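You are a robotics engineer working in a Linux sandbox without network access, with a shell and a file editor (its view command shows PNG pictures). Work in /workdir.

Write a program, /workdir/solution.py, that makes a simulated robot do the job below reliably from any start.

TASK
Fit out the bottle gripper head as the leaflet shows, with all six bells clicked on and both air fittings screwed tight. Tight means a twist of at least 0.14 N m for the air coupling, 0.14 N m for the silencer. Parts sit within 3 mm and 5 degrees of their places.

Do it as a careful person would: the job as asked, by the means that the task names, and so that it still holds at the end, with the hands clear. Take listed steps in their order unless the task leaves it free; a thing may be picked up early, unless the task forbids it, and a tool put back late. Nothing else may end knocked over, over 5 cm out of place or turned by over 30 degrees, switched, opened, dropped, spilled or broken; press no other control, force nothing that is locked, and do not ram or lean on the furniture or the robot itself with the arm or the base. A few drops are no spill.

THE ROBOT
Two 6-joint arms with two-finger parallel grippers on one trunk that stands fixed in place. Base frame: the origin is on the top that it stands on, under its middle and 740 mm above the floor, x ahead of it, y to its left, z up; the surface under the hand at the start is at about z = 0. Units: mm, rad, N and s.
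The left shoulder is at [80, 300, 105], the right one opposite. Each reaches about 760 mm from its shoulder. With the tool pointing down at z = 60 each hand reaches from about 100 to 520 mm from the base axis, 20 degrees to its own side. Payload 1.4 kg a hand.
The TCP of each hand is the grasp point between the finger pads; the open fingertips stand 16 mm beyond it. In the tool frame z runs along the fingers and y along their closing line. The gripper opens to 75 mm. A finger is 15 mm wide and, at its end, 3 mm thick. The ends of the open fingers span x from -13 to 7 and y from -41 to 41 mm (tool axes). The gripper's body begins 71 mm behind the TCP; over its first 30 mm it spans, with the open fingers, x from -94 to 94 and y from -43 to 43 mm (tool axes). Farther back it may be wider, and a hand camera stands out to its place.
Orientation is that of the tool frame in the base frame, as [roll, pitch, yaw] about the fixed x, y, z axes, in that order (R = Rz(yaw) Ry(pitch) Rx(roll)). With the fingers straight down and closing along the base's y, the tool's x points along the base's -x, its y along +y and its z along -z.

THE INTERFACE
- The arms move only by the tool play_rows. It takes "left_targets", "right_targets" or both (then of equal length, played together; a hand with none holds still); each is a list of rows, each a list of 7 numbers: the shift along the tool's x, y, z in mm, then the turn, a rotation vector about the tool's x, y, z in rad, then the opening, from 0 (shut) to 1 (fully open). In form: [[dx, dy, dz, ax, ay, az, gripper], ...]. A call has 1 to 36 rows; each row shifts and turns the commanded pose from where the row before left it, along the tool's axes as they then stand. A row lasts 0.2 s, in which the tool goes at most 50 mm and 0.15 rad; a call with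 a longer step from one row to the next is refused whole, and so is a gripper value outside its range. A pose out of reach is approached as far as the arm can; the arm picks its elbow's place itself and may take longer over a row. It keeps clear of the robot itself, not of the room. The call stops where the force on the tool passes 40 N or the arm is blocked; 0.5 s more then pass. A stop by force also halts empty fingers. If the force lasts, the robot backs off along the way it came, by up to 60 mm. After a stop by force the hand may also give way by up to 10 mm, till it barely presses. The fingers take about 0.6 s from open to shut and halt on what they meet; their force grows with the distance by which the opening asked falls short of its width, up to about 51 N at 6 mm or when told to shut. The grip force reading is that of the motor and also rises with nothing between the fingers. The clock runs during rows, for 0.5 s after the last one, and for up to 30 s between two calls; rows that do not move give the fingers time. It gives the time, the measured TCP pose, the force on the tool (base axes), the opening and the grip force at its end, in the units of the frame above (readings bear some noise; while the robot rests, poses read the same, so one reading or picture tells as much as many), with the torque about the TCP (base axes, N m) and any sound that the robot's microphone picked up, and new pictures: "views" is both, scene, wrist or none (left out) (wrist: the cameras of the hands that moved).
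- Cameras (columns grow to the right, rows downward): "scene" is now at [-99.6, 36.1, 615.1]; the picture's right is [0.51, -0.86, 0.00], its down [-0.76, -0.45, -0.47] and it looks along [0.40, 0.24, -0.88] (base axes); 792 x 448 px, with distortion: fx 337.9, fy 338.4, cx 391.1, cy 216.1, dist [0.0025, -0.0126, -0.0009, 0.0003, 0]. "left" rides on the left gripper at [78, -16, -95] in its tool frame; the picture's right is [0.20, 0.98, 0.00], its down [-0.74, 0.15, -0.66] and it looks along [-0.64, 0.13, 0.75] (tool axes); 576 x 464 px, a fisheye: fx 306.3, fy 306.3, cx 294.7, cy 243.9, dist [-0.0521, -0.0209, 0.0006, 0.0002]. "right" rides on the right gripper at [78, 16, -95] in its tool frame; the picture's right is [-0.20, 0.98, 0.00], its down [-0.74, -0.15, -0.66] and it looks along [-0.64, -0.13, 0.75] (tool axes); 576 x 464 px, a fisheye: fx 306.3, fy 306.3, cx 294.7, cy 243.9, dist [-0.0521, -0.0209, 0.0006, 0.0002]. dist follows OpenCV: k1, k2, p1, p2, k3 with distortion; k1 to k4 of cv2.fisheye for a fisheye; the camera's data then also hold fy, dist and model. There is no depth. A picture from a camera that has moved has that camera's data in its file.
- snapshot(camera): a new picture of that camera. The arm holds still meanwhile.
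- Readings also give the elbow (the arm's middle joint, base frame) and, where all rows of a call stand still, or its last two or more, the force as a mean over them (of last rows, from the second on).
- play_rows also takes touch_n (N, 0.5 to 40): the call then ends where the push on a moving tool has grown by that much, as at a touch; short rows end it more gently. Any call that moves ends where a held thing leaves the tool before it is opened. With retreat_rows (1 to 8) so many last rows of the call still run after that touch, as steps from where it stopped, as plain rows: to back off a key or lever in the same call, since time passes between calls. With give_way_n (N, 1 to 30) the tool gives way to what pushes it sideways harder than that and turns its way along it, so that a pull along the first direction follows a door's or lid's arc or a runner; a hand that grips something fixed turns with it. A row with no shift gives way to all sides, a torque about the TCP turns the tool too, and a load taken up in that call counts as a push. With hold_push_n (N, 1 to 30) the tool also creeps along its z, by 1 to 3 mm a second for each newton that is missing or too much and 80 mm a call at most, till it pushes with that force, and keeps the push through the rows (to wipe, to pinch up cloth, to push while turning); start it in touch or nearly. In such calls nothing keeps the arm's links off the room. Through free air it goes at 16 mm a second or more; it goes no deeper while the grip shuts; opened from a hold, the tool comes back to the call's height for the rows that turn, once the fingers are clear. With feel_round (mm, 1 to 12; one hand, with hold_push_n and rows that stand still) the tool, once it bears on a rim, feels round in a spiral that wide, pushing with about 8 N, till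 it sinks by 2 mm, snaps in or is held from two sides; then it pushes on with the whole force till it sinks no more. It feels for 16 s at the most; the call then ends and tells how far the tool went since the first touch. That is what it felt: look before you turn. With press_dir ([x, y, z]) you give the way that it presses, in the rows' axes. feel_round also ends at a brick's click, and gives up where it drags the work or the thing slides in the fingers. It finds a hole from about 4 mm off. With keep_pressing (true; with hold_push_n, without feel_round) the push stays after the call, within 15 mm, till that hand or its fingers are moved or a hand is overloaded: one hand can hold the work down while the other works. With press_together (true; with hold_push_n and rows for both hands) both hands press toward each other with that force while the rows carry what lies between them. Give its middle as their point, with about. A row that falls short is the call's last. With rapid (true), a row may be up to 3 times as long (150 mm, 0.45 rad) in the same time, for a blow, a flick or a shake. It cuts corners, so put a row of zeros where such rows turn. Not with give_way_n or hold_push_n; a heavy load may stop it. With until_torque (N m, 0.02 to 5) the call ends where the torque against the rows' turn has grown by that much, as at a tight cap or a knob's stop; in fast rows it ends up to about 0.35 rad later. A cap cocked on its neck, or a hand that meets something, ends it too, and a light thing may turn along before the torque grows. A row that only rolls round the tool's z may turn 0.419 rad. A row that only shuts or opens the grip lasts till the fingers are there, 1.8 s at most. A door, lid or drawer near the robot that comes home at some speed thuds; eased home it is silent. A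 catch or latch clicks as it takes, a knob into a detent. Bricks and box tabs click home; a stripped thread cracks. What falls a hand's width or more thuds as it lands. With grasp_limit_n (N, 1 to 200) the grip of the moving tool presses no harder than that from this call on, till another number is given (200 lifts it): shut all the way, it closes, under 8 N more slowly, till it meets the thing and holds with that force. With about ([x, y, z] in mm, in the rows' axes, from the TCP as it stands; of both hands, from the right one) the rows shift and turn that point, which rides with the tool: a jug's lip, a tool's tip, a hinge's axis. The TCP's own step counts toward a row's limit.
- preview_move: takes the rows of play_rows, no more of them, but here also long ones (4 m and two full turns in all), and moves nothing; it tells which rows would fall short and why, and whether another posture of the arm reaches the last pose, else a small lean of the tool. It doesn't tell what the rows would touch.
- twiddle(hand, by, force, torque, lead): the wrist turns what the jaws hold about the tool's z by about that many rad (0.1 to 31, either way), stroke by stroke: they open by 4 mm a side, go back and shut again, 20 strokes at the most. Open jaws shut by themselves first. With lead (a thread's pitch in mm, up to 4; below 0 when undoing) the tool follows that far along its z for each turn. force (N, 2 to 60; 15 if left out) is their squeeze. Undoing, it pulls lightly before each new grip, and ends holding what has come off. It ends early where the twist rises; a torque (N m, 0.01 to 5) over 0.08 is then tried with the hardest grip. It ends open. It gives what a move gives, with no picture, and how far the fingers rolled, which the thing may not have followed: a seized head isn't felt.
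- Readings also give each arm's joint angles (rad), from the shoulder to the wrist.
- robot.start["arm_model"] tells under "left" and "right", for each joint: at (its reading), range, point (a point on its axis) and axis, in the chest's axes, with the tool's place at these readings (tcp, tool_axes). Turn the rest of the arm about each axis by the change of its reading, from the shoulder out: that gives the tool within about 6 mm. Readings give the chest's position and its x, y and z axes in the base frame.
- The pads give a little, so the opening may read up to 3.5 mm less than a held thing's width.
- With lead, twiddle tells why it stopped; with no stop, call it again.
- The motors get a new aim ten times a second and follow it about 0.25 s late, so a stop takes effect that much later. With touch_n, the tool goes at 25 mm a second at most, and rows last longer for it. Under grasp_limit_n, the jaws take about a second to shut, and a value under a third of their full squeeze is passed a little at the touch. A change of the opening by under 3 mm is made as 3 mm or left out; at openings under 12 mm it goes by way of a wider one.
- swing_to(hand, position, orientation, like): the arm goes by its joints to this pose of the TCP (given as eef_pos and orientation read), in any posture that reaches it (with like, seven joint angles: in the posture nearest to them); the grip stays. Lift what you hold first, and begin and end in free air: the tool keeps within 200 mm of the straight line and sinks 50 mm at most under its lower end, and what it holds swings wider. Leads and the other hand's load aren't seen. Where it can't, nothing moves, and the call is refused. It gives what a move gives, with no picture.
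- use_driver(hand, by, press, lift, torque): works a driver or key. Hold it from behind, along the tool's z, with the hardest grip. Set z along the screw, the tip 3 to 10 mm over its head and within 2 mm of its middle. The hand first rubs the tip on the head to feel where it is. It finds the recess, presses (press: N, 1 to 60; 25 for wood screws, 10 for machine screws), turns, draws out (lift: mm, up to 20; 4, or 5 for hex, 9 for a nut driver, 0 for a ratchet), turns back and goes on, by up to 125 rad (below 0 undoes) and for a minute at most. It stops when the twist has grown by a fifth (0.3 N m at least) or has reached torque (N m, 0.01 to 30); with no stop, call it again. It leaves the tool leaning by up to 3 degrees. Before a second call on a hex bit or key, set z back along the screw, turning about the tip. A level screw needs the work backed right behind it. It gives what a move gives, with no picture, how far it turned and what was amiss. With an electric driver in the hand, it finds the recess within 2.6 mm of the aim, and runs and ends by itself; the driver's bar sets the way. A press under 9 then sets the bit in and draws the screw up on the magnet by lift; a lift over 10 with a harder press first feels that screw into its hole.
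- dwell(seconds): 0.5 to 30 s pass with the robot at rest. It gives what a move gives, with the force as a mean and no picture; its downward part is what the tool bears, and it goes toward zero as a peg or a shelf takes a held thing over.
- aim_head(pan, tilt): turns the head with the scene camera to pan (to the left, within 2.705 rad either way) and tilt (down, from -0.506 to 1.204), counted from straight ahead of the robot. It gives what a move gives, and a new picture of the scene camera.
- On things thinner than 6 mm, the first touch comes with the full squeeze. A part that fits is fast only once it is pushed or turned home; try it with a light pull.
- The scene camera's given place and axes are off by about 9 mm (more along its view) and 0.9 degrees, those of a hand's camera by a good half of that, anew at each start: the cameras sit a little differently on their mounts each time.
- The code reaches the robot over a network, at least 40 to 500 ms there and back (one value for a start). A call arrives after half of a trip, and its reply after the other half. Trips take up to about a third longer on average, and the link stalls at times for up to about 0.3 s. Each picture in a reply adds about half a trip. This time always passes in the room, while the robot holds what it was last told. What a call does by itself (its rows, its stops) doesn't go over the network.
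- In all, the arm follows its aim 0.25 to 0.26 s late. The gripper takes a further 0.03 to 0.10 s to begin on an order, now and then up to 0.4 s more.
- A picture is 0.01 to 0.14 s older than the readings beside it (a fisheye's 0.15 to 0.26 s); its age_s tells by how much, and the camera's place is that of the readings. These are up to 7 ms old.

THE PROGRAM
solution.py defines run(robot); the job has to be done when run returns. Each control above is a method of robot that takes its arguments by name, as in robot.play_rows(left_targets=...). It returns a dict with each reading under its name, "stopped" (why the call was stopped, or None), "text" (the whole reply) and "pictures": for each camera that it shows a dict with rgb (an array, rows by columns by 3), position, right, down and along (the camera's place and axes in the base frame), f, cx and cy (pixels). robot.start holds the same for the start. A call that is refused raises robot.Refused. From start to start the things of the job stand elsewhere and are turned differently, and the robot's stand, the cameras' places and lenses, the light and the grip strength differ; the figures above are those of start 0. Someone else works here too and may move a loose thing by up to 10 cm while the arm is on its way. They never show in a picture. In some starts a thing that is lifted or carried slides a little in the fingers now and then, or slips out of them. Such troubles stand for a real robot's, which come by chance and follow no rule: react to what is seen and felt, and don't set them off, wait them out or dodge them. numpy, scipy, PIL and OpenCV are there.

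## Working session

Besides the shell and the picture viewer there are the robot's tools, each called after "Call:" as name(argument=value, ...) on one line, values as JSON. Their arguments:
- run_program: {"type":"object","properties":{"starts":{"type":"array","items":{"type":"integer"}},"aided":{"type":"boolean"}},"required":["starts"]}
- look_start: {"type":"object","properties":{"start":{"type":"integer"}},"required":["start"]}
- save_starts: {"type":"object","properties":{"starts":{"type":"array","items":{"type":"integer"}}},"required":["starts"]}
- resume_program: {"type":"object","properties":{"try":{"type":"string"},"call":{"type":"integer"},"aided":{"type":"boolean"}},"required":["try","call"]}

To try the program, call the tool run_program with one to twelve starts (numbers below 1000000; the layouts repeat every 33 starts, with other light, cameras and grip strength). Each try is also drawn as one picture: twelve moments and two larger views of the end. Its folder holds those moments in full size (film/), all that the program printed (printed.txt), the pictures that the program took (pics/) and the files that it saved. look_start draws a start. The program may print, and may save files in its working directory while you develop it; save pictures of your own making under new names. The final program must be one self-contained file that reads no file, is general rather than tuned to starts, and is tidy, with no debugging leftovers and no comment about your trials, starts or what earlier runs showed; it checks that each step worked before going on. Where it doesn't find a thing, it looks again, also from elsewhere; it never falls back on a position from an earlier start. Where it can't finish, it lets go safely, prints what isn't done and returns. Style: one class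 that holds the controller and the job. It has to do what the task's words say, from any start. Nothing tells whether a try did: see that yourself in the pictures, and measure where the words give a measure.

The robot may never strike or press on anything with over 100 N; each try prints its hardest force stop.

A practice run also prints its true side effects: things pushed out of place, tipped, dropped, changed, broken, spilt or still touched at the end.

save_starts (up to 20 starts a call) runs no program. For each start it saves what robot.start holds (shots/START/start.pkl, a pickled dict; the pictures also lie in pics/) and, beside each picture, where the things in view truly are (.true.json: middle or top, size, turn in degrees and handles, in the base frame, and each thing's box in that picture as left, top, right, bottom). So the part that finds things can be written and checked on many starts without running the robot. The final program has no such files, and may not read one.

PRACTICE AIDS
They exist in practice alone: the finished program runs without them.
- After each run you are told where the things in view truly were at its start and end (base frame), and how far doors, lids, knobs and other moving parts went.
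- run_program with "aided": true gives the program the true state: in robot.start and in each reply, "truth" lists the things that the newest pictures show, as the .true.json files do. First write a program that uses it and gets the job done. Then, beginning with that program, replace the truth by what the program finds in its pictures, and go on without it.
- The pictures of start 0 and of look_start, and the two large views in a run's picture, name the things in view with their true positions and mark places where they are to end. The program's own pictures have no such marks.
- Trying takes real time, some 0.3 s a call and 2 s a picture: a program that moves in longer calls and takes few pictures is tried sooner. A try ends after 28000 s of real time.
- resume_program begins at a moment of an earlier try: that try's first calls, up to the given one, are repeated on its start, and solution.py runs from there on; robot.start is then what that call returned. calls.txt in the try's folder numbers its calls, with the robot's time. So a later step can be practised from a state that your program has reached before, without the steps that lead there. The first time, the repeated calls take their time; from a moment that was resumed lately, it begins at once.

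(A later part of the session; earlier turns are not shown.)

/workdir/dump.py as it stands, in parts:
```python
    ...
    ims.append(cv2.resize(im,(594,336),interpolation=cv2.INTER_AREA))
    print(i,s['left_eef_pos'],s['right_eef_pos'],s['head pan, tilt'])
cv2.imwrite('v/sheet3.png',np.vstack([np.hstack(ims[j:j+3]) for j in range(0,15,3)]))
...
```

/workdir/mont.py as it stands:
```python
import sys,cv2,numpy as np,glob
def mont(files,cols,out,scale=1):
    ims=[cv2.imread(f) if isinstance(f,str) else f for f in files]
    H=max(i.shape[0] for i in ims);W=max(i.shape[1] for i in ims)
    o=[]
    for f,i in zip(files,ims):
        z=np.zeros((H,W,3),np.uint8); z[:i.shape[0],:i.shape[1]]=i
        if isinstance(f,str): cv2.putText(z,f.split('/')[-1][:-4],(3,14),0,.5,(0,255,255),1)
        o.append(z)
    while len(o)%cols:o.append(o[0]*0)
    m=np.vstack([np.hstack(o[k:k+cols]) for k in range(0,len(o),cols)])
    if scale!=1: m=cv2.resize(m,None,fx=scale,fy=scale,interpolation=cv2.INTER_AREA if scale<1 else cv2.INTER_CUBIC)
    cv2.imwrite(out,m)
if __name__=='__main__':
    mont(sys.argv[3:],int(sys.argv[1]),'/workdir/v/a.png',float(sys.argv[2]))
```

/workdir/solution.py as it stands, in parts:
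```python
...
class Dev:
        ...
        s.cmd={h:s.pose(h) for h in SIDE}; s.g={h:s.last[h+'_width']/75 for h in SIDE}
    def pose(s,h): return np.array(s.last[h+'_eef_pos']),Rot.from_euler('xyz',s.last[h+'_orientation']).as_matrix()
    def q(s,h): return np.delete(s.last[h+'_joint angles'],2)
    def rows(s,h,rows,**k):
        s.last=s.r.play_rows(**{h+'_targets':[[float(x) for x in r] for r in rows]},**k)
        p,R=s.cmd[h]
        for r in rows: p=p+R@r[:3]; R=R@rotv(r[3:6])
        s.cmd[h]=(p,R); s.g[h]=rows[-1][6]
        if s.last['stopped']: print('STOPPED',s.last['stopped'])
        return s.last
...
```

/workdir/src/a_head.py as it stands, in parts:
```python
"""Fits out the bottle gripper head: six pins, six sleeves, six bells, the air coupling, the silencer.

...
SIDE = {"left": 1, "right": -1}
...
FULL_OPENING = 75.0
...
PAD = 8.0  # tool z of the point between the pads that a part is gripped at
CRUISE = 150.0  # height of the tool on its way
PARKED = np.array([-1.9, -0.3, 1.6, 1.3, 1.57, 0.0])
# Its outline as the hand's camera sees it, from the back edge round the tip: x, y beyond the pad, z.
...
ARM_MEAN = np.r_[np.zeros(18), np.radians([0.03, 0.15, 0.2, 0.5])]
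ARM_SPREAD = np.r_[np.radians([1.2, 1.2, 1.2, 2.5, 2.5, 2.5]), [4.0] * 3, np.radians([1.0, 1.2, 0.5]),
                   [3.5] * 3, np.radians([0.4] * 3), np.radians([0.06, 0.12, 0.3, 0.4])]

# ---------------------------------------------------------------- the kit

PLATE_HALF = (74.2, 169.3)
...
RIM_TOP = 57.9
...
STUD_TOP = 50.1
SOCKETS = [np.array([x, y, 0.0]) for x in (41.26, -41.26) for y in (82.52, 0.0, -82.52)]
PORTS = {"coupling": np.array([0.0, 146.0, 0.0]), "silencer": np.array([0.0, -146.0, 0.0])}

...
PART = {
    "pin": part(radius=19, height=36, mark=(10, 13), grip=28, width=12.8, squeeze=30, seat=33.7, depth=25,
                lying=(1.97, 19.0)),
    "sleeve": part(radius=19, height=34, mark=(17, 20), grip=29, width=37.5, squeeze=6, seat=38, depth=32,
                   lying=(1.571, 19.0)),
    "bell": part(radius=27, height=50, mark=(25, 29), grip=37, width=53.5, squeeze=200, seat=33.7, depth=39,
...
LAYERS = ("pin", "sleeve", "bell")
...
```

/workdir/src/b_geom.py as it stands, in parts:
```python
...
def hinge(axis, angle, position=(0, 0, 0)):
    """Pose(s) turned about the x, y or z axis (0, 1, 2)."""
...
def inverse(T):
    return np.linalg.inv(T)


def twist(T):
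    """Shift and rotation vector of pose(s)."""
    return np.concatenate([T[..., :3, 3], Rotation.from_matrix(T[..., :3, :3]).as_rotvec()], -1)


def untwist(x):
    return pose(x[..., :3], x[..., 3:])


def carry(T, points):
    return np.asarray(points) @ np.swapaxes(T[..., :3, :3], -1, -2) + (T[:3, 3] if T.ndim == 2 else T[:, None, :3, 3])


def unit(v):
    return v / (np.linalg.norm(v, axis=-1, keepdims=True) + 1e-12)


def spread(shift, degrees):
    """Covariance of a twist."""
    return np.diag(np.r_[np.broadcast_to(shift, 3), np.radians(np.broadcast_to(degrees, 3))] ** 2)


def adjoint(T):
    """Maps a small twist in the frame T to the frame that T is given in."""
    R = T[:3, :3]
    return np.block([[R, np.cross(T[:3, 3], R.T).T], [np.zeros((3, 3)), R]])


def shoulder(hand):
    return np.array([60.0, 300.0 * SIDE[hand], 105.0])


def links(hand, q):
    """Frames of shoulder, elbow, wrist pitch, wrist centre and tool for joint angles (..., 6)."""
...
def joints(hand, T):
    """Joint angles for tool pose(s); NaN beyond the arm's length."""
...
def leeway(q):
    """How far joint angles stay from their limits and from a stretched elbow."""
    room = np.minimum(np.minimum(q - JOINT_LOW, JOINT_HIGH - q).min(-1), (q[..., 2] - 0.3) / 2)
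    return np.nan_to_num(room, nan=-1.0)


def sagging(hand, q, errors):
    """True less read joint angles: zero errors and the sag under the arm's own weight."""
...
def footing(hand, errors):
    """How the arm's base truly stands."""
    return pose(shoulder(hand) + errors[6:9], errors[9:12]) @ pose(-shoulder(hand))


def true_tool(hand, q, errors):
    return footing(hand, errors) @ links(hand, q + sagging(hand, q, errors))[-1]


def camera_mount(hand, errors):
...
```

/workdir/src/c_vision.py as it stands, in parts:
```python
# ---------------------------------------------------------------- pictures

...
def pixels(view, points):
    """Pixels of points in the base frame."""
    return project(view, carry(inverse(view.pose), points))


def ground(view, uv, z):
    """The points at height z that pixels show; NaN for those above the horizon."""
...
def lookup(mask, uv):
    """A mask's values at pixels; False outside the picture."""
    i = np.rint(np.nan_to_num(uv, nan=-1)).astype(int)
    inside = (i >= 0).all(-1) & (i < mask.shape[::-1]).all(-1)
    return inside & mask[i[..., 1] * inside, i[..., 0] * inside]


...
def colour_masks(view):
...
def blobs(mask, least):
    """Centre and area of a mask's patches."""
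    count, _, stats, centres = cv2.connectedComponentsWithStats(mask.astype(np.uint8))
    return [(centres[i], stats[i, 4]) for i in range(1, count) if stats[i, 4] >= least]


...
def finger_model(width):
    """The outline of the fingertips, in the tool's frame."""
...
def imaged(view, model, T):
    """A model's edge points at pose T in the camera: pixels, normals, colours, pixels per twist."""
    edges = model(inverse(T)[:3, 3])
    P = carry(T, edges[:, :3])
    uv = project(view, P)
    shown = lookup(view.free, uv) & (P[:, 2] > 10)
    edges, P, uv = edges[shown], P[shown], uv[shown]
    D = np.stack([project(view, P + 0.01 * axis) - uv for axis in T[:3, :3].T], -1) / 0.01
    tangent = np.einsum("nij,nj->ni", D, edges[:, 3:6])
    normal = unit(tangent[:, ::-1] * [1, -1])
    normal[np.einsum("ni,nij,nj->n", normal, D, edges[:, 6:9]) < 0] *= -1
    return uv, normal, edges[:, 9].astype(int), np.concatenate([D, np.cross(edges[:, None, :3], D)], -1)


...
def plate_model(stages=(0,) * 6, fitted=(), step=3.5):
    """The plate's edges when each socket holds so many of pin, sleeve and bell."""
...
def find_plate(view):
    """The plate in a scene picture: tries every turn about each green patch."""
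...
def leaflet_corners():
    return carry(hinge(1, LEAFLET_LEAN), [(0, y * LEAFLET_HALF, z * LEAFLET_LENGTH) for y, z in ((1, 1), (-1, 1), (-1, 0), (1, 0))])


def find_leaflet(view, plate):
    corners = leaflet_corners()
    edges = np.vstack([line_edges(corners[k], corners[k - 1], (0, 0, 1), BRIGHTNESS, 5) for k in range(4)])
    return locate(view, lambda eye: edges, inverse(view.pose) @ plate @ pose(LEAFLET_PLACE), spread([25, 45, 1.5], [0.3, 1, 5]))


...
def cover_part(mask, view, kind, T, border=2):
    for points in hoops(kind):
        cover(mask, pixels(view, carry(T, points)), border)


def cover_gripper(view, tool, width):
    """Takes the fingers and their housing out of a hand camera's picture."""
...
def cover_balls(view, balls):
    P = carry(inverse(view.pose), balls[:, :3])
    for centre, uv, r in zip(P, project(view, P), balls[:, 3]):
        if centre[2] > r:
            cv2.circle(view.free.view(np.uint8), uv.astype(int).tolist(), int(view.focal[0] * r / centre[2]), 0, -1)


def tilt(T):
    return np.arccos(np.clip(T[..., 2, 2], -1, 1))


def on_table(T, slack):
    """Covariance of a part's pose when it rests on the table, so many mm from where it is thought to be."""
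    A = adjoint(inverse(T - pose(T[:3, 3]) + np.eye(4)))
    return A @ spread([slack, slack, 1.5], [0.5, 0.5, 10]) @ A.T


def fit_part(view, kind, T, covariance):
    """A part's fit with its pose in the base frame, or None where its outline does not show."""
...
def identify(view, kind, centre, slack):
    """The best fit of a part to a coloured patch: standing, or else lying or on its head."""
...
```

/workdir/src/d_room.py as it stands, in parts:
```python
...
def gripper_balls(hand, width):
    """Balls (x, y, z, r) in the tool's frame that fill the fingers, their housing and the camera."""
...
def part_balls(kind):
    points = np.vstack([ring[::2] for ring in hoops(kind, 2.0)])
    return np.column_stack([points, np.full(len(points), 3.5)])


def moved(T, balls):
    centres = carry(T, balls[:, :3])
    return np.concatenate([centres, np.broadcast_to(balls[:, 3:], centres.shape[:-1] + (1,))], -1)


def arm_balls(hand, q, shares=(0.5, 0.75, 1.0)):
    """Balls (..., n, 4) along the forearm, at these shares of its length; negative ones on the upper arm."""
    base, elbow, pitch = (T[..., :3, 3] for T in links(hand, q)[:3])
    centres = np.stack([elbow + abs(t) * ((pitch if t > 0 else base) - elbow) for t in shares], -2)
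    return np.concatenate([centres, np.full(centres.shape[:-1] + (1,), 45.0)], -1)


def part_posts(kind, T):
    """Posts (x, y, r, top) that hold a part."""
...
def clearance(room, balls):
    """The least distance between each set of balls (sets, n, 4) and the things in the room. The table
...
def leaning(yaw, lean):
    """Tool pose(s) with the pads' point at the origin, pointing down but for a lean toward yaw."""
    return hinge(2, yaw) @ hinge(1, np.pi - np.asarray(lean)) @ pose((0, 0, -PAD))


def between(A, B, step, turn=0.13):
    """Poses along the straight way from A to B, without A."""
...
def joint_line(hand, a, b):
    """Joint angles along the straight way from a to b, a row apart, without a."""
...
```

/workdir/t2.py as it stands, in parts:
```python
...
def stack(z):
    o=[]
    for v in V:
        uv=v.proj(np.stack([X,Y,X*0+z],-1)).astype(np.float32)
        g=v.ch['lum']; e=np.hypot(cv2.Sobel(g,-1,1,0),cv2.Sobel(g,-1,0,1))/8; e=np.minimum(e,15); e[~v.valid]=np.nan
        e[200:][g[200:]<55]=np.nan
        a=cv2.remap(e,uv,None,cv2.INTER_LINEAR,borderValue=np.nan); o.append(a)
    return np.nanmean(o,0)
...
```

```bash
cd /workdir && python3 - <<'E'
s=open('src/a_head.py').read()
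s=s.replace("PARKED = np.array([-1.9, -0.3, 1.6, 1.3, 1.57, 0.0])","PARKED = np.array([-2.0, 0.0, 1.2, 1.4, 1.57, 0.0])\nTUCKED = np.array([0.0, -0.3, 1.6, 1.4, 1.57, 0.0])")
s=s.replace("[4.0] * 3, np.radians([1.0, 1.2, 0.5])","[12.0, 12.0, 4.0], np.radians([1.0, 1.2, 1.0])")
s=s.replace("CRUISE = 150.0  # height of the tool on its way","LOOKING, CRUISING = 80.0, 150.0  # heights of the tool for a close look at the table, and on its way\nLEEWAY = 0.08")
s=s.replace("# ---------------------------------------------------------------- the kit","""# The mast and the arms' feet as posts: x, y, radius, top.
STAND = [(0, 0, 38, 600), (0, 0, 62, 30)] + [(60, s * y, r, top) for s in (1, -1) for y, r, top in ((300, 60, 160), (230, 50, 20), (370, 50, 20))]

# ---------------------------------------------------------------- the kit""")
s=s.replace("""PORTS = {""","""FEET = [(x, y, 20, 18) for x in (86, -86) for y in (117, -117)]
PORTS = {""")
open('src/a_head.py','w').write(s)
E
cat > src/e_job.py <<'E'
# ---------------------------------------------------------------- the job


class Job:
    """The controller of both arms, what it knows of the table, and the leaflet's steps.

    A step that goes amiss raises RuntimeError; the part is then let go, looked for and tried again."""

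    def __init__(self, robot):
        self.robot, self.reply = robot, robot.start
        self.errors = {hand: ARM_MEAN.copy() for hand in SIDE}
        self.doubt = {hand: np.diag(ARM_SPREAD ** 2) for hand in SIDE}
        self.sightings = {hand: [] for hand in SIDE}
        self.opening = {hand: FULL_OPENING for hand in SIDE}
        self.head_error = np.eye(4)
        self.plate = self.leaflet = self.held = self.working = None
        self.things, self.stages, self.fitted = [], [0] * 6, []
        self.random = np.random.default_rng(0)

    # ------------------------------------------------------------ moving

    def reading(self, hand):
        return pose(self.reply[hand + "_eef_pos"], Rotation.from_euler("xyz", self.reply[hand + "_orientation"]).as_rotvec())

    def angles(self, hand):
        read = np.delete(self.reply[hand + "_joint angles"], 2)
        exact = joints(hand, self.reading(hand))
        return exact if abs(exact - read).max() < 0.03 else read

    def tool(self, hand):
        """Where the tool truly is."""
        return true_tool(hand, self.angles(hand), self.errors[hand])

    def aim(self, hand, T):
        """The joint readings at which the tool truly has the pose(s) T."""
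        true = joints(hand, inverse(footing(hand, self.errors[hand])) @ T)
        return true - sagging(hand, true - self.errors[hand][:6], self.errors[hand])

    def play(self, hand, poses=(), rest=0, **options):
        """Plays rows through poses as the arm reads them, then rests; tells why it stopped, if it did."""
        path = [self.reading(hand), *poses]
        steps = [twist(inverse(A) @ B) for A, B in zip(path, path[1:])] + [np.zeros(6)] * rest
        rows = [[*step.tolist(), self.opening[hand] / FULL_OPENING] for step in steps]
        for first in range(0, len(rows), 36):
            self.reply = self.robot.play_rows(**{hand + "_targets": rows[first:first + 36]}, **options)
            if self.reply["stopped"]:
                break
        return self.reply["stopped"]

    def glide(self, hand, targets, step=25.0, **options):
        """Goes through true poses in straight lines; tells why it stopped, if it did."""
        q = self.aim(hand, np.array(targets))
        if leeway(q).min() < 0:
            raise RuntimeError("a pose is out of reach")
        poses = [self.reading(hand)]
        for T in links(hand, q)[-1]:
            poses += between(poses[-1], T, step)
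        return self.play(hand, poses[1:], **options)

    def move(self, hand, targets, step=25.0):
        """Glides through free air."""
        if self.glide(hand, targets, step):
            raise RuntimeError("a move was stopped: " + self.reply["stopped"])

    def settle(self, hand, T, tolerance=0.6):
        """Makes up for what the soft joints fall short of a pose."""
        for _ in range(3):
            miss = twist(inverse(self.tool(hand)) @ T)
            if max(np.linalg.norm(miss[:3]), 50 * np.linalg.norm(miss[3:])) > tolerance:
                self.move(hand, [T])

    def grip(self, hand, opening, squeeze=200):
        """Opens or shuts the fingers and tells how wide they stand."""
        self.opening[hand] = min(opening, FULL_OPENING)
        self.play(hand, rest=1, grasp_limit_n=squeeze)
        return self.reply[hand + "_width"]

    def rise(self, hand):
        """Lifts the tool to its cruising height."""
        T = self.tool(hand)
        if T[2, 3] < CRUISING - 10:
            self.move(hand, self.ascents(hand, T[None], 0, 0.04)[0, 3:], 35)

    def swing(self, hand, goal):
        """Goes to joint angles at cruising height: straight, or tucked in where something is in the way."""
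        self.rise(hand)
        start = self.angles(hand)
        first, last = (np.r_[q[0], TUCKED[1:5], q[5]] for q in (start, goal))
        routes = [[goal], [(start + goal + first + last) / 4, goal], [(first + last) / 2, goal], [first, last, goal]]
        best, room = None, self.room(hand) if self.plate is not None else None
        for route in routes if room else routes[-1:]:
            q = np.vstack([joint_line(hand, a, b) for a, b in zip([start] + route, route)])
            gap = np.inf
            if room:
                balls = self.balls(hand, true_tool(hand, q, self.errors[hand]), q)
                gap = min(clearance(room, balls).min(), (balls[..., 2] - balls[..., 3]).min() - 55)
            if best is None or gap > best[0] + 2:
                best = gap, q
            if gap > 18:
                break
        if self.play(hand, links(hand, best[1])[-1]):
            raise RuntimeError("a swing was stopped: " + self.reply["stopped"])

    def park(self):
        if self.working:
            self.swing(self.working, PARKED)
            self.working = None

    def take_over(self, hand):
        """Lets this hand work, calibrated, with the other one out of the way."""
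        if self.working != hand:
            self.park()
            self.working = hand
        if len(self.sightings[hand]) < 8:
            self.calibrate(hand)

    def approach(self, hand, T, straight, level):
        """Goes over a pose and comes down to one of the levels of its ascent."""
        path = self.ascents(hand, T[None], straight)[0]
        self.swing(hand, self.aim(hand, path[-1]))
        self.move(hand, path[level:-1][::-1], 30)

    # ------------------------------------------------------------ room to move

    def room(self, hand, without=None, socket=None):
        """What this hand has to keep clear of, leaving out one loose thing and one socket or port."""
        on_plate = [*FEET]
        for place, stage in zip(SOCKETS, self.stages):
            if place is not socket:
                on_plate += [(*place[:2], 23, RIM_TOP)] + [(*place[:2], r, top) for r, top in ((7, 70), (19, 72), (27, 84))[:stage]]
        on_plate += [(*place[:2], 16, 88 if kind in self.fitted else STUD_TOP) for kind, place in PORTS.items() if place is not socket]
        posts = np.array(on_plate, float)
        posts[:, :2] = posts[:, :2] @ self.plate[:2, :2].T + self.plate[:2, 3]
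        loose = [part_posts(thing.kind, thing.pose) for thing in self.things if thing is not without]
        other = "left" if hand == "right" else "right"
        return Record(plate=self.plate, leaflet=self.leaflet, posts=np.vstack([posts, STAND, *loose]),
                      balls=arm_balls(other, PARKED, (-1, -0.7, -0.35, 0, 0.35)))

    def balls(self, hand, T, q, opening=None):
        """The hand, what it holds and its forearm, at tool poses and joint angles."""
        own = gripper_balls(hand, max(self.opening[hand], self.reply[hand + "_width"]) if opening is None else opening)
        if self.held:
            own = np.vstack([own, moved(self.held.pose, part_balls(self.held.kind))])
        return np.concatenate([moved(T, own), arm_balls(hand, q)], -2)

    def ascents(self, hand, T, straight, margin=LEEWAY):
        """Six levels from each tool pose up to cruising height: three straight up, the others drawn
        toward the shoulder as far as the arm's length demands."""
        z = T[:, 2, 3]
        look, top = np.maximum(LOOKING - z, straight), np.maximum(CRUISING - z, straight)
        path = np.repeat(T[:, None], 6, 1)
        path[:, :, 2, 3] += np.column_stack([0 * z, 0 * z + straight / 2, 0 * z + straight, look, (look + top) / 2, top])
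        inward = unit((shoulder(hand) - T[:, :3, 3])[:, :2])
        short = np.nonzero(np.broadcast_to(np.arange(6) > 2, path.shape[:2]))
        for _ in range(16):
            still = leeway(self.aim(hand, path[short])) < margin + 0.04
            short = short[0][still], short[1][still]
            if not still.any():
                break
            path[short[0], short[1], :2, 3] += 10 * inward[short[0]]
        return path

    def rate(self, hand, T, opening, room, straight):
        """The cost of coming down to each tool pose; infinite where there is no reach or no room."""
        cost = np.full(len(T), np.inf)
        near = np.flatnonzero(leeway(self.aim(hand, T)) > LEEWAY)
        if len(near):
            path = self.ascents(hand, T[near], straight)
            q = self.aim(hand, path.reshape(-1, 4, 4)).reshape(-1, 6, 6)
            reached = leeway(q).min(1) > LEEWAY
            near, path, q = near[reached], path[reached], q[reached]
        if len(near):
            gap = clearance(room, self.balls(hand, path.reshape(-1, 4, 4), q.reshape(-1, 6), opening)).reshape(-1, 6).min(1)
            lean = np.arccos(-T[near, 2, 2].clip(-1, 1)) * np.sign(T[near, 2, 0] * -1)
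            cost[near] = (np.where(gap > 3, np.maximum(15 - gap, 0) / 6, np.inf) ** 2 + ((lean - 0.12) / 0.35) ** 2
                          + (np.maximum(0.3 - leeway(q[:, :3]).min(1), 0) / 0.15) ** 2
                          + (q[:, 0, 5] / 1.8) ** 2 + ((q[:, 0, 4] - np.pi / 2) / 0.6) ** 2)
        return cost

    # ------------------------------------------------------------ seeing

    def plate_edges(self):
        return plate_model(self.stages, self.fitted)

    def look(self, hand):
        """A picture of this hand's camera, with the fingers taken out."""
        self.play(hand, rest=1, views="wrist")
        view, width = develop(self.reply["pictures"][hand]), self.reply[hand + "_width"]
        view.hand, view.angles = hand, self.angles(hand)
        if not self.held and sum(s.angles is None for s in self.sightings[hand]) < 6:
            fit = locate(view, finger_model(width), inverse(camera_mount(hand, self.errors[hand])), spread(4.5, 0.4))
            if fit and fit.score > 0.8:
                self.learn(hand, None, fit)
        view.pose = self.tool(hand) @ camera_mount(hand, self.errors[hand])
        cover_gripper(view, self.tool(hand), width)
        return view

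    def see_plate(self, view):
        """Finds the plate in a hand camera's picture, learns from it, and gives its pose as seen from there."""
        hand, free = view.hand, view.free.copy()
        if self.held:
            cover_part(view.free, view, self.held.kind, self.tool(hand) @ self.held.pose, 5)

        def expected(errors):
            return inverse(true_tool(hand, view.angles, errors) @ camera_mount(hand, errors)) @ self.plate

        guess, lever = expected(self.errors[hand]), adjoint(inverse(self.plate) @ self.tool(hand))
        J = np.column_stack([twist(inverse(guess) @ expected(self.errors[hand] + 1e-4 * d)) / 1e-4 for d in np.eye(22)])
        covariance = 2 * J @ self.doubt[hand] @ J.T + lever @ spread(1.2, 0.35) @ lever.T
        fit = locate(view, self.plate_edges(), guess, covariance)
        view.free = free
        if not fit or fit.count < 120 or fit.score < 0.5 or fit.surprise > 6:
            return None
        self.learn(hand, view.angles, fit, lever @ spread(0.35, 0.1) @ lever.T)
        view.pose = self.tool(hand) @ camera_mount(hand, self.errors[hand])
        return view.pose @ fit.pose

    def learn(self, hand, angles, fit, noise=spread(0.5, 0.3)):
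        """Adds a sighting of the plate at these joint angles, or of the fingers, and fits the arm's errors anew."""
        covariance = inverse(fit.information + inverse(spread(30, 10)))
        self.sightings[hand].append(Record(angles=angles, undo=inverse(fit.pose @ untwist(covariance @ fit.pull)),
                                           whiten=inverse(np.linalg.cholesky(covariance + noise))))
        sightings = self.sightings[hand]
        of_plate = np.array([s.angles is not None for s in sightings])
        q = np.array([PARKED if s.angles is None else s.angles for s in sightings])
        undo, whiten = np.array([s.undo for s in sightings]), np.array([s.whiten for s in sightings])

        def misses(x):
            errors = ARM_MEAN + x * ARM_SPREAD
            in_tool = np.where(of_plate[:, None, None], inverse(true_tool(hand, q, errors)) @ self.plate, np.eye(4))
            return np.einsum("nij,nj->ni", whiten, twist(undo @ inverse(camera_mount(hand, errors)) @ in_tool))

        x = (self.errors[hand] - ARM_MEAN) / ARM_SPREAD
        for robust in (0, 1, 1):
            r = misses(x)
            J = np.stack([(misses(x + 1e-3 * d) - r) / 1e-3 for d in np.eye(22)], -1)
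            weight = 1 / (1 + robust * (r ** 2).sum(1) / 15)
            normal = np.einsum("n,nij,nik->jk", weight, J, J) + np.eye(22)
            x = x - np.linalg.solve(normal, np.einsum("n,nij,ni->j", weight, J, r) + x)
        self.errors[hand], self.doubt[hand] = ARM_MEAN + x * ARM_SPREAD, inverse(normal) * np.outer(ARM_SPREAD, ARM_SPREAD)

    def calibrate(self, hand):
        """Looks at the plate from postures as unlike each other as may be."""
        draw, count = self.random.uniform, 3000
        spots = carry(self.plate, draw((-40, -110, RIM_TOP), (40, 110, RIM_TOP), (count, 3)))
        bearing = np.arctan2(*(spots - shoulder(hand))[:, 1::-1].T)
        T = leaning(bearing + draw(-1.5, 1.5, count), draw(-0.15, 0.7, count))
        sight = (T @ camera_mount(hand, ARM_MEAN))[:, :3]
        distance = draw(150, 420, count)
        T[:, :3, 3] += spots - sight[..., 3] - unit(sight[..., 2] - 0.35 * sight[..., 1]) * distance[:, None]
        q = self.aim(hand, T)
        usable = np.flatnonzero((leeway(q) > 0.15) & (T[:, 2, 3] > CRUISING - 5))
        if len(usable):
            usable = usable[clearance(self.room(hand), self.balls(hand, T[usable], q[usable])) > 40]
        q, distance = q[usable], distance[usable]
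        novelty, seen = 1 / (1 + abs(q[:, 5]) + abs(q[:, 4] - np.pi / 2)), 0
        for turn in range(12 if len(q) else 0):
            best = np.argmax(novelty / distance ** 1.3)
            self.swing(hand, q[best])
            view = self.look(hand)
            if self.see_plate(view) is not None:
                seen += 1
                self.survey(view)
            if seen == 6:
                return
            apart = np.linalg.norm((q - q[best]) * [1.5, 1, 1, 1, 1.5, 0.7], axis=1)
            novelty = np.minimum(novelty, apart) if turn else apart
        raise RuntimeError(f"the {hand} hand's camera does not find the plate")

    def overlook(self, pan, pitch=1.1):
        """A picture of the scene camera, with the arms taken out, set right by the plate where that shows."""
        self.reply = self.robot.aim_head(pan=float(pan), tilt=pitch)
        view = develop(self.reply["pictures"]["scene"])
        given, view.hand = view.pose, None
        view.pose = given @ self.head_error
        for hand in SIDE:
            cover_balls(view, arm_balls(hand, self.angles(hand), np.linspace(-1.4, 1.1, 21)))
            cover_balls(view, moved(self.tool(hand), gripper_balls(hand, FULL_OPENING)))
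        if self.plate is None:
            fit = find_plate(view)
            if fit and fit.score > 0.55:
                T = given @ fit.pose
                self.plate = hinge(2, np.arctan2(T[1, 0], T[0, 0]), T[:3, 3] * [1, 1, 0])
        else:
            fit = locate(view, self.plate_edges(), inverse(view.pose) @ self.plate, spread(4, 0.4))
        if fit and fit.score > 0.55 and fit.count > 300:
            view.pose = self.plate @ inverse(fit.pose)
            self.head_error = inverse(given) @ view.pose
        return view

    def find_workplace(self):
        """Parks both arms and finds the plate, the leaflet and the parts."""
        for self.working in SIDE:
            self.swing(self.working, PARKED)
        self.working = None
        for pan in self.reply["head pan, tilt"][0], 0.0, 0.6, -0.6, 1.2, -1.2:
            view = self.overlook(pan, 0.95)
            fit = self.plate is not None and find_leaflet(view, self.plate)
            if fit and fit.score > 0.5:
                self.leaflet = view.pose @ fit.pose
                self.survey(view)
                return self.scan()
        raise RuntimeError("the plate and its leaflet are not to be seen")

    def scan(self):
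        """Looks over the table to both sides of the plate."""
        for pan in np.arctan2(self.plate[1, 3], self.plate[0, 3] + 100) + np.array([0.55, -0.55]):
            self.survey(self.overlook(pan))

    def survey(self, view):
        """Brings the list of loose things up to date with what a picture shows."""
        free, eye = view.free.copy(), view.pose[:3, 3]
        board = carry(self.leaflet, leaflet_corners())
        board = np.vstack([np.linspace(board[k], board[k - 1], 12) for k in range(4)])
        ahead = carry(inverse(view.pose), board)[:, 2] > 0
        if ahead.sum() > 2:
            cv2.fillPoly(view.free.view(np.uint8), [np.rint(pixels(view, board[ahead])).astype(np.int32)], 0)
        for kind, T in self.mounted() + ([(self.held.kind, self.tool(view.hand) @ self.held.pose)] if self.held else []):
            if carry(inverse(view.pose), T[:3, 3])[2] > 0:
                cover_part(view.free, view, kind, T, 4)
        masks, reach = colour_masks(view), 400 if view.hand else 1200
        coloured = np.any(list(masks.values()), 0)
        left_over = {kind: mask.copy() for kind, mask in masks.items()}

        def note(thing, fit):
            distance = np.linalg.norm(fit.pose[:3, 3] - eye)
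            if distance < 1.5 * thing.distance or np.linalg.norm(fit.pose[:3, 3] - thing.pose[:3, 3]) > 12:
                thing.pose, thing.distance, thing.seen = fit.pose, distance, self.reply["time"]
            for mask in left_over.values():
                cover_part(mask, view, thing.kind, fit.pose)

        for thing in sorted(self.things, key=lambda thing: np.linalg.norm(thing.pose[:3, 3] - eye)):
            mark = carry(thing.pose, (0, 0, PART[thing.kind].mark[0]))
            uv = pixels(view, mark + self.random.uniform(-0.5, 0.5, (60, 3)) * PART[thing.kind].mark[1])
            shown = lookup(view.free, uv)
            if np.linalg.norm(mark - eye) > reach or shown.mean() < 0.5:
                continue
            fit = fit_part(view, thing.kind, thing.pose, on_table(thing.pose, 6))
            if fit and fit.score > 0.6:
                note(thing, fit)
            elif shown.all() and not lookup(coloured, uv).any() and not self.hidden(mark, eye):
                self.things = [other for other in self.things if other is not thing]
        for kind in ("bell", "coupling", "sleeve", "pin", "silencer"):
            height, radius = PART[kind].mark
            for _ in range(2):
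                count = len(self.things)
                for centre, area in blobs(left_over[kind], 15):
                    mark = ground(view, centre, height)[0]
                    distance = np.linalg.norm(mark - eye)
                    share = area / (np.pi * (view.focal[0] * radius / distance) ** 2)
                    if distance < reach and 0.3 < share < 6 and self.on_bench(mark):
                        fit = identify(view, kind, centre, 5 + 0.4 * radius * max(share - 1, 0))
                        if fit and fit.score > 0.62:
                            self.things = [thing for thing in self.things if thing.kind != kind
                                           or np.linalg.norm(middle(thing) - carry(fit.pose, (0, 0, PART[kind].height / 2))) > 28]
                            self.things.append(Record(kind=kind, distance=np.inf, tries=0))
                            note(self.things[-1], fit)
                if len(self.things) == count:
                    break
        view.free = free

    def hidden(self, point, eye):
        """Whether the plate, the mast or an arm's foot may stand between a point and a camera."""
        room = self.room("left")
        room.posts = np.array(STAND, float)
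        sight = np.linspace(point, eye, 30)[1:]
        return clearance(room, np.column_stack([sight, 0 * sight[:, 0]])[None])[0] < 0

    def on_bench(self, point):
        """Whether a point lies in the work area, beside the plate."""
        x, y, _ = carry(inverse(self.plate), point)
        return -330 < x < 460 and abs(y) < 680 and (abs(x) > PLATE_HALF[0] or abs(y) > PLATE_HALF[1])

    def mounted(self):
        """Kind and pose of all that sits on the plate."""
        places = [(kind, place) for place, stage in zip(SOCKETS, self.stages) for kind in LAYERS[:stage]]
        places += [(kind, PORTS[kind]) for kind in self.fitted]
        return [(kind, self.plate @ pose(place + [0, 0, PART[kind].seat])) for kind, place in places]
E
cat >> src/c_vision.py <<'E'
def middle(thing):
    return carry(thing.pose, (0, 0, PART[thing.kind].height / 2))


E
cat > src/z_run.py <<'E'


def run(robot):
    Job(robot).work()
E
cat > dev.py <<'E'


# ================= development hooks =================
import pickle as _pk, time as _tm, base64 as _b64, zlib as _zl, os as _os, traceback as _tb
np.set_printoptions(precision=2, suppress=True, linewidth=190)
_LOG = []
_N = [_FIRST]
_VIEW = [None]
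_FITS = []
def say(*a):
    print(f'[{_N[0]}]', *a, flush=True)
def _flush():
    v = _VIEW[0]
    if v is not None and _FITS:
        im = cv2.resize(np.clip(v.rgb, 0, 255).astype(np.uint8)[:, :, ::-1], None, fx=2, fy=2, interpolation=cv2.INTER_CUBIC)
        for uv, hits, score in _FITS:
            if score < .45: continue
            for u, h in zip(uv, hits):
                cv2.circle(im, tuple(np.rint((u + .5) * 2 - .5).astype(int).tolist()), 1, (0, 255, 0) if h else (255, 0, 255), -1)
            cv2.putText(im, '%.2f' % score, tuple((uv.mean(0) * 2).astype(int).tolist()), 0, .5, (255, 255, 0), 1)
        cv2.imwrite(f'{_OUT}fit{v.n:04d}.jpg', im, [1, 80])
    _FITS.clear()
_develop = develop
def develop(p):
    _flush(); v = _develop(p); v.n = _N[0]; _VIEW[0] = v; return v
_locate = locate
def locate(view, *a):
    f = _locate(view, *a)
    if f is not None: _FITS.append((f.uv, f.hits, f.score))
    return f
class Spy:
    def __init__(s, r): s.r = r; s.start = r.start; s.Refused = r.Refused; s.keep('start', {}, r.start)
    def keep(s, name, k, rep):
        d = {a: b for a, b in rep.items() if a != 'pictures'}
        d['pictures'] = {c: {a: b for a, b in p.items() if a != 'rgb'} for c, p in (rep.get('pictures') or {}).items()}
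        _LOG.append((_N[0], name, k, d))
    def __getattr__(s, name):
        def f(**k):
            _N[0] += 1
            rep = getattr(s.r, name)(**k); s.keep(name, k, rep)
            if rep.get('stopped'): say('stopped:', rep['stopped'])
            return rep
        return f
_STATES = {}
def checkpoint(job):
    _STATES[_N[0]] = _pk.dumps({k: v for k, v in job.__dict__.items() if k not in ('robot', 'reply')})
def run(robot):
    job = Job(Spy(robot)); t = _tm.process_time(); t0 = _tm.time()
    if _STATE: job.__dict__.update(_pk.loads(_zl.decompress(_b64.b64decode(_STATE))))
    try:
        (globals().get('experiment') or Job.work)(job)
    except Exception:
        print(_tb.format_exc())
    finally:
        _flush()
        _pk.dump((_LOG, _STATES), open(_OUT + 'log.pkl', 'wb'))
        say('cpu %.0f wall %.0f sim %.0f' % (_tm.process_time() - t, _tm.time() - t0, job.reply['time']))
E
cat > build.py <<'E'
"""build.py [final] [exp=file] [from=run:call]"""
import sys,glob,pickle,zlib,base64
def build(args):
    src=''.join(open(f).read() for f in sorted(glob.glob('/workdir/src/*.py')))
    if 'final' in args: return ''.join(l for l in src.splitlines(True) if not l.rstrip().endswith('#dev'))
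    o=dict(a.split('=') for a in args if '=' in a); first,state=0,''
    if 'from' in o:
        r,c=o['from'].split(':'); first=int(c); S=pickle.load(open(glob.glob(f'/workdir/runs/{r}*/log.pkl')[0],'rb'))[1]
        if first not in S: print(sorted(S))
        state=base64.b64encode(zlib.compress(S[first])).decode()
    src+=f'\n_FIRST={first}\n_STATE={state!r}\n_OUT={o.get("out","")!r}\n'+open('/workdir/dev.py').read()
    if 'exp' in o: src+=open('/workdir/'+o['exp']).read()
    return src
if __name__=='__main__':
    s=build(sys.argv[1:]); compile(s,'solution.py','exec'); open('/workdir/solution.py','w').write(s)
E
cat > x1.py <<'E'
def things(job):
    for k in PART: say(k,[(*t.pose[:3,3].round().astype(int).tolist(),int(np.degrees(tilt(t.pose))),int(t.distance)) for t in job.things if t.kind==k])
def arms(job,h):
    e=job.errors[h]; s=np.sqrt(np.diag(job.doubt[h])); k=np.r_[[57.3]*6,1,1,1,[57.3]*3,1,1,1,[57.3]*7]
    say(h,e*k,'\n   +-',s*k)
def experiment(job):
    job.find_workplace(); say(twist(job.plate),twist(job.leaflet)); things(job); checkpoint(job)
    for h in SIDE:
        job.take_over(h); arms(job,h); checkpoint(job)
    things(job)
E
python3 build.py exp=x1.py
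cat > fake.py <<'E'
"""a kinematic dry run: no errors, start pictures only"""
import pickle,sys,numpy as np
exec(open('/workdir/solution.py').read())
s=pickle.load(open('shots/5/start.pkl','rb'))
class R:
    Refused=ValueError
    start=s
    def __init__(me): me.s=dict(s)
    def play_rows(me,**k):
        for h in SIDE:
            if h+'_targets' in k:
                T=pose(me.s[h+'_eef_pos'],Rotation.from_euler('xyz',me.s[h+'_orientation']).as_rotvec())
                for r in k[h+'_targets']:
                    assert np.linalg.norm(r[:3])<=50 and np.linalg.norm(r[3:6])<=.15,r
                    T=T@untwist(np.array(r[:6]))
                me.s[h+'_eef_pos']=T[:3,3]; me.s[h+'_orientation']=Rotation.from_matrix(T[:3,:3]).as_euler('xyz'); me.s[h+'_joint angles']=np.insert(joints(h,T),2,0)
                print(h,len(k[h+'_targets']),T[:3,3],joints(h,T))
        me.s['stopped']=None
        return dict(me.s)
    def aim_head(me,**k): return dict(me.s)
_OUT='/tmp/'
run(R())
E
python3 fake.py
```

```text
left 3 [348.07 297.7  153.5 ] [0.   0.23 1.45 1.46 1.57 0.01]
left 22 [-70.04 584.47 285.11] [-2.    0.    1.2   1.4   1.57  0.  ]
right 3 [ 349.14 -297.7   153.51] [0.   0.24 1.45 1.46 1.57 0.01]
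right 22 [ -70.04 -584.47  285.11] [-2.   -0.    1.2   1.4   1.57  0.  ]
[7] [300.96  46.88   0.     0.     0.    -0.01] [537.36  53.51   0.76   0.    -0.    -0.07]
[7] pin [(452, -14, -1, 0, 811), (436, -308, 0, 0, 859), (347, -224, -1, 0, 782), (334, -329, -1, 0, 811), (212, -169, -1, 0, 703)]
[7] sleeve [(643, -254, -1, 0, 979), (470, -166, 0, 0, 840), (459, -390, -1, 0, 905), (321, -441, 0, 0, 857), (242, -252, 0, 0, 739), (168, 90, 0, 0, 671)]
[7] bell [(463, 379, -1, 0, 901), (421, 114, -2, 0, 801), (92, 110, 0, 0, 650)]
[7] coupling [(420, 265, 13, 90, 823)]
[7] silencer [(545, 377, 13, 90, 942)]
left 21 [274.99  92.09 149.53] [ 0.77  0.09  1.62  1.23  1.56 -0.04]
left 1 [274.99  92.09 149.53] [ 0.77  0.09  1.62  1.23  1.56 -0.04]
left 8 [335.11 214.81 158.93] [ 0.06 -0.02  1.75  1.34  0.9  -1.47]
left 1 [335.11 214.81 158.93] [ 0.06 -0.02  1.75  1.34  0.9  -1.47]
left 18 [228.93 -29.18 166.23] [1.29 0.28 1.38 1.36 2.26 1.41]
left 1 [228.93 -29.18 166.23] [1.29 0.28 1.38 1.36 2.26 1.41]
left 4 [249.34 105.03 155.38] [ 1.   -0.37  2.09  0.88  2.05  0.67]
left 1 [249.34 105.03 155.38] [ 1.   -0.37  2.09  0.88  2.05  0.67]
left 14 [355.7   28.65 165.48] [ 0.64  0.37  1.23  1.31  1.1  -1.13]
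left 1 [355.7   28.65 165.48] [ 0.64  0.37  1.23  1.31  1.1  -1.13]
left 5 [240.33 129.35 153.74] [ 0.61 -0.49  2.16  0.88  1.23 -0.48]
left 1 [240.33 129.35 153.74] [ 0.61 -0.49  2.16  0.88  1.23 -0.48]
left 11 [287.1   -1.25 156.34] [0.94 0.34 1.28 1.33 1.82 0.94]
left 1 [287.1   -1.25 156.34] [0.94 0.34 1.28 1.33 1.82 0.94]
left 13 [277.98 149.13 151.41] [ 0.63 -0.05  1.75  1.32  1.4  -0.99]
left 1 [277.98 149.13 151.41] [ 0.63 -0.05  1.75  1.32  1.4  -0.99]
left 5 [314.42 -31.58 153.92] [ 0.91  0.5   1.06  1.32  1.42 -0.56]
left 1 [314.42 -31.58 153.92] [ 0.91  0.5   1.06  1.32  1.42 -0.56]
left 8 [229.19 134.38 150.44] [ 0.82 -0.45  2.11  0.96  1.68  0.2 ]
left 1 [229.19 134.38 150.44] [ 0.82 -0.45  2.11  0.96  1.68  0.2 ]
left 9 [292.59 137.18 160.42] [ 0.66 -0.03  1.7   1.31  1.89  1.14]
left 1 [292.59 137.18 160.42] [ 0.66 -0.03  1.7   1.31  1.89  1.14]
left 6 [249.88 -10.08 151.63] [1.14 0.12 1.62 1.05 2.03 0.9 ]
left 1 [249.88 -10.08 151.63] [1.14 0.12 1.62 1.05 2.03 0.9 ]
Traceback (most recent call last):
  File "<string>", line 1131, in run
  File "<string>", line 1146, in experiment
  File "<string>", line 809, in take_over
  File "<string>", line 962, in calibrate
RuntimeError: the left hand's camera does not find the plate

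[31] cpu 28 wall 15 sim 0
```

Call:
run_program(starts=[5])

```text
start 5: the program ran to its end; ended at 90 s after 32 calls; force stops 0; side effects: none; picture: runs/008_start5/film.png
truly, at the start (base frame, mm): centring pin middle [217.0, -167.0, 18.0], turned -124.0 degrees; rubber sleeve middle [171.0, 92.0, 17.0], turned -107.0 degrees; centring pin middle [457.0, -11.0, 18.0], turned 122.0 degrees; rubber sleeve middle [330.0, -441.0, 17.0], turned 121.0 degrees; centring pin middle [342.0, -328.0, 18.0], turned -24.0 degrees; rubber sleeve middle [654.0, -252.0, 17.0], turned -176.0 degrees; centring pin middle [354.0, -222.0, 18.0], turned -21.0 degrees; rubber sleeve middle [248.0, -249.0, 17.0], turned 153.0 degrees; centring pin middle [445.0, -307.0, 18.0], turned -124.0 degrees; rubber sleeve middle [478.0, -163.0, 17.0], turned -95.0 degrees; centring pin middle [364.0, -128.0, 18.0], turned -150.0 degrees; rubber sleeve middle [468.0, -389.0, 17.0], turned 96.0 degrees; guide bell middle [463.0, 381.0, 25.0], turned -48.0 degrees; guide bell middle [95.0, 112.0, 25.0], turned 81.0 degrees; guide bell middle [274.0, 424.0, 25.0], turned -103.0 degrees; guide bell middle [424.0, 118.0, 25.0], turned 129.0 degrees
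truly, at the end (base frame, mm): centring pin middle [217.0, -167.0, 18.0], turned -124.0 degrees; rubber sleeve middle [171.0, 92.0, 17.0], turned -107.0 degrees; centring pin middle [457.0, -11.0, 18.0], turned 122.0 degrees; rubber sleeve middle [330.0, -441.0, 17.0], turned 121.0 degrees; centring pin middle [342.0, -328.0, 18.0], turned -24.0 degrees; rubber sleeve middle [654.0, -252.0, 17.0], turned -176.0 degrees; centring pin middle [354.0, -222.0, 18.0], turned -21.0 degrees; centring pin middle [445.0, -307.0, 18.0], turned -124.0 degrees; rubber sleeve middle [478.0, -163.0, 17.0], turned -95.0 degrees; centring pin middle [364.0, -128.0, 18.0], turned -150.0 degrees; rubber sleeve middle [468.0, -389.0, 17.0], turned 96.0 degrees; guide bell middle [463.0, 381.0, 25.0], turned -48.0 degrees; guide bell middle [95.0, 112.0, 25.0], turned 81.0 degrees; guide bell middle [274.0, 424.0, 25.0], turned -103.0 degrees; guide bell middle [424.0, 118.0, 25.0], turned 129.0 degrees; guide bell middle [411.0, 577.0, 25.0], turned -1.0 degrees
[7] [301.57  46.76   0.     0.     0.    -0.01] [537.34  53.4    1.47  -0.    -0.    -0.07]
[7] pin [(453, -14, -1, 0, 813), (438, -309, 0, 0, 851), (348, -225, -1, 0, 773), (336, -330, 0, 0, 800), (212, -169, -1, 0, 692)]
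[7] sleeve [(646, -255, 0, 0, 979), (472, -166, 0, 0, 838), (461, -391, 0, 0, 896), (323, -442, 0, 0, 842), (243, -252, 0, 0, 726), (168, 89, 0, 0, 668)]
[7] bell [(464, 379, -1, 0, 915), (422, 115, -2, 0, 806), (412, 574, -1, 0, 954), (275, 422, -1, 0, 807), (190, 358, -1, 0, 742), (92, 110, 0, 0, 646)]
[7] coupling [(420, 265, 13, 90, 834)]
[7] silencer [(538, 411, 14, 90, 952)]
[19] left [ 0.47  0.28 -0.2  -0.55  1.37 -1.11 -2.64 -4.57 -0.96  0.02 -1.2  -0.33  0.09  2.68  3.48 -0.1   0.05 -0.22  0.04  0.12  0.1   0.82] 
   +- [0.77 0.25 0.74 0.61 0.09 0.19 0.85 0.7  2.68 0.18 0.2  0.77 0.23 0.36 0.25 0.08 0.09 0.15 0.02 0.1  0.16 0.27]
[32] right [ 0.4  -0.01 -0.12  0.86  2.69 -3.18 -0.36  1.96 -2.4  -0.21 -0.74  0.28  2.71  3.86 -6.03 -0.4   0.3  -0.17  0.02  0.06  0.11  0.35] 
   +- [0.77 0.36 0.62 0.38 0.1  0.2  1.13 0.89 1.78 0.3  0.26 0.77 0.27 0.4  0.28 0.09 0.11 0.16 0.02 0.09 0.15 0.29]
[32] pin [(454, -16, -1, 0, 391), (438, -309, 0, 0, 851), (336, -330, 0, 0, 800), (212, -169, 0, 0, 294), (348, -225, 0, 0, 252), (359, -131, 0, 0, 263)]
[32] sleeve [(646, -255, 0, 0, 979), (461, -391, 0, 0, 896), (323, -442, 0, 0, 842), (242, -251, 1, 0, 367), (168, 90, 0, 0, 331), (472, -167, 0, 0, 348)]
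[32] bell [(463, 378, 0, 0, 387), (420, 114, 0, 0, 345), (412, 574, -1, 0, 954), (273, 421, 0, 0, 402), (189, 357, 1, 0, 331), (92, 110, 1, 0, 373)]
[32] coupling [(424, 265, 12, 90, 379), (303, 215, 15, 89, 329)]
[32] silencer [(538, 411, 14, 89, 445)]
[32] cpu 17 wall 89 sim 90
```

```bash
cd /workdir && ls runs/008_start5 && python3 mont.py 3 .55 $(ls runs/008_start5/fit*.jpg | sed -n '3,14p')
```

```text
calls.txt
film
film.png
fit0005.jpg
fit0006.jpg
fit0007.jpg
fit0009.jpg
fit0011.jpg
fit0013.jpg
fit0015.jpg
fit0017.jpg
fit0019.jpg
fit0022.jpg
fit0024.jpg
fit0026.jpg
fit0028.jpg
fit0030.jpg
fit0032.jpg
log.pkl
pics
printed.txt
solution.py
```

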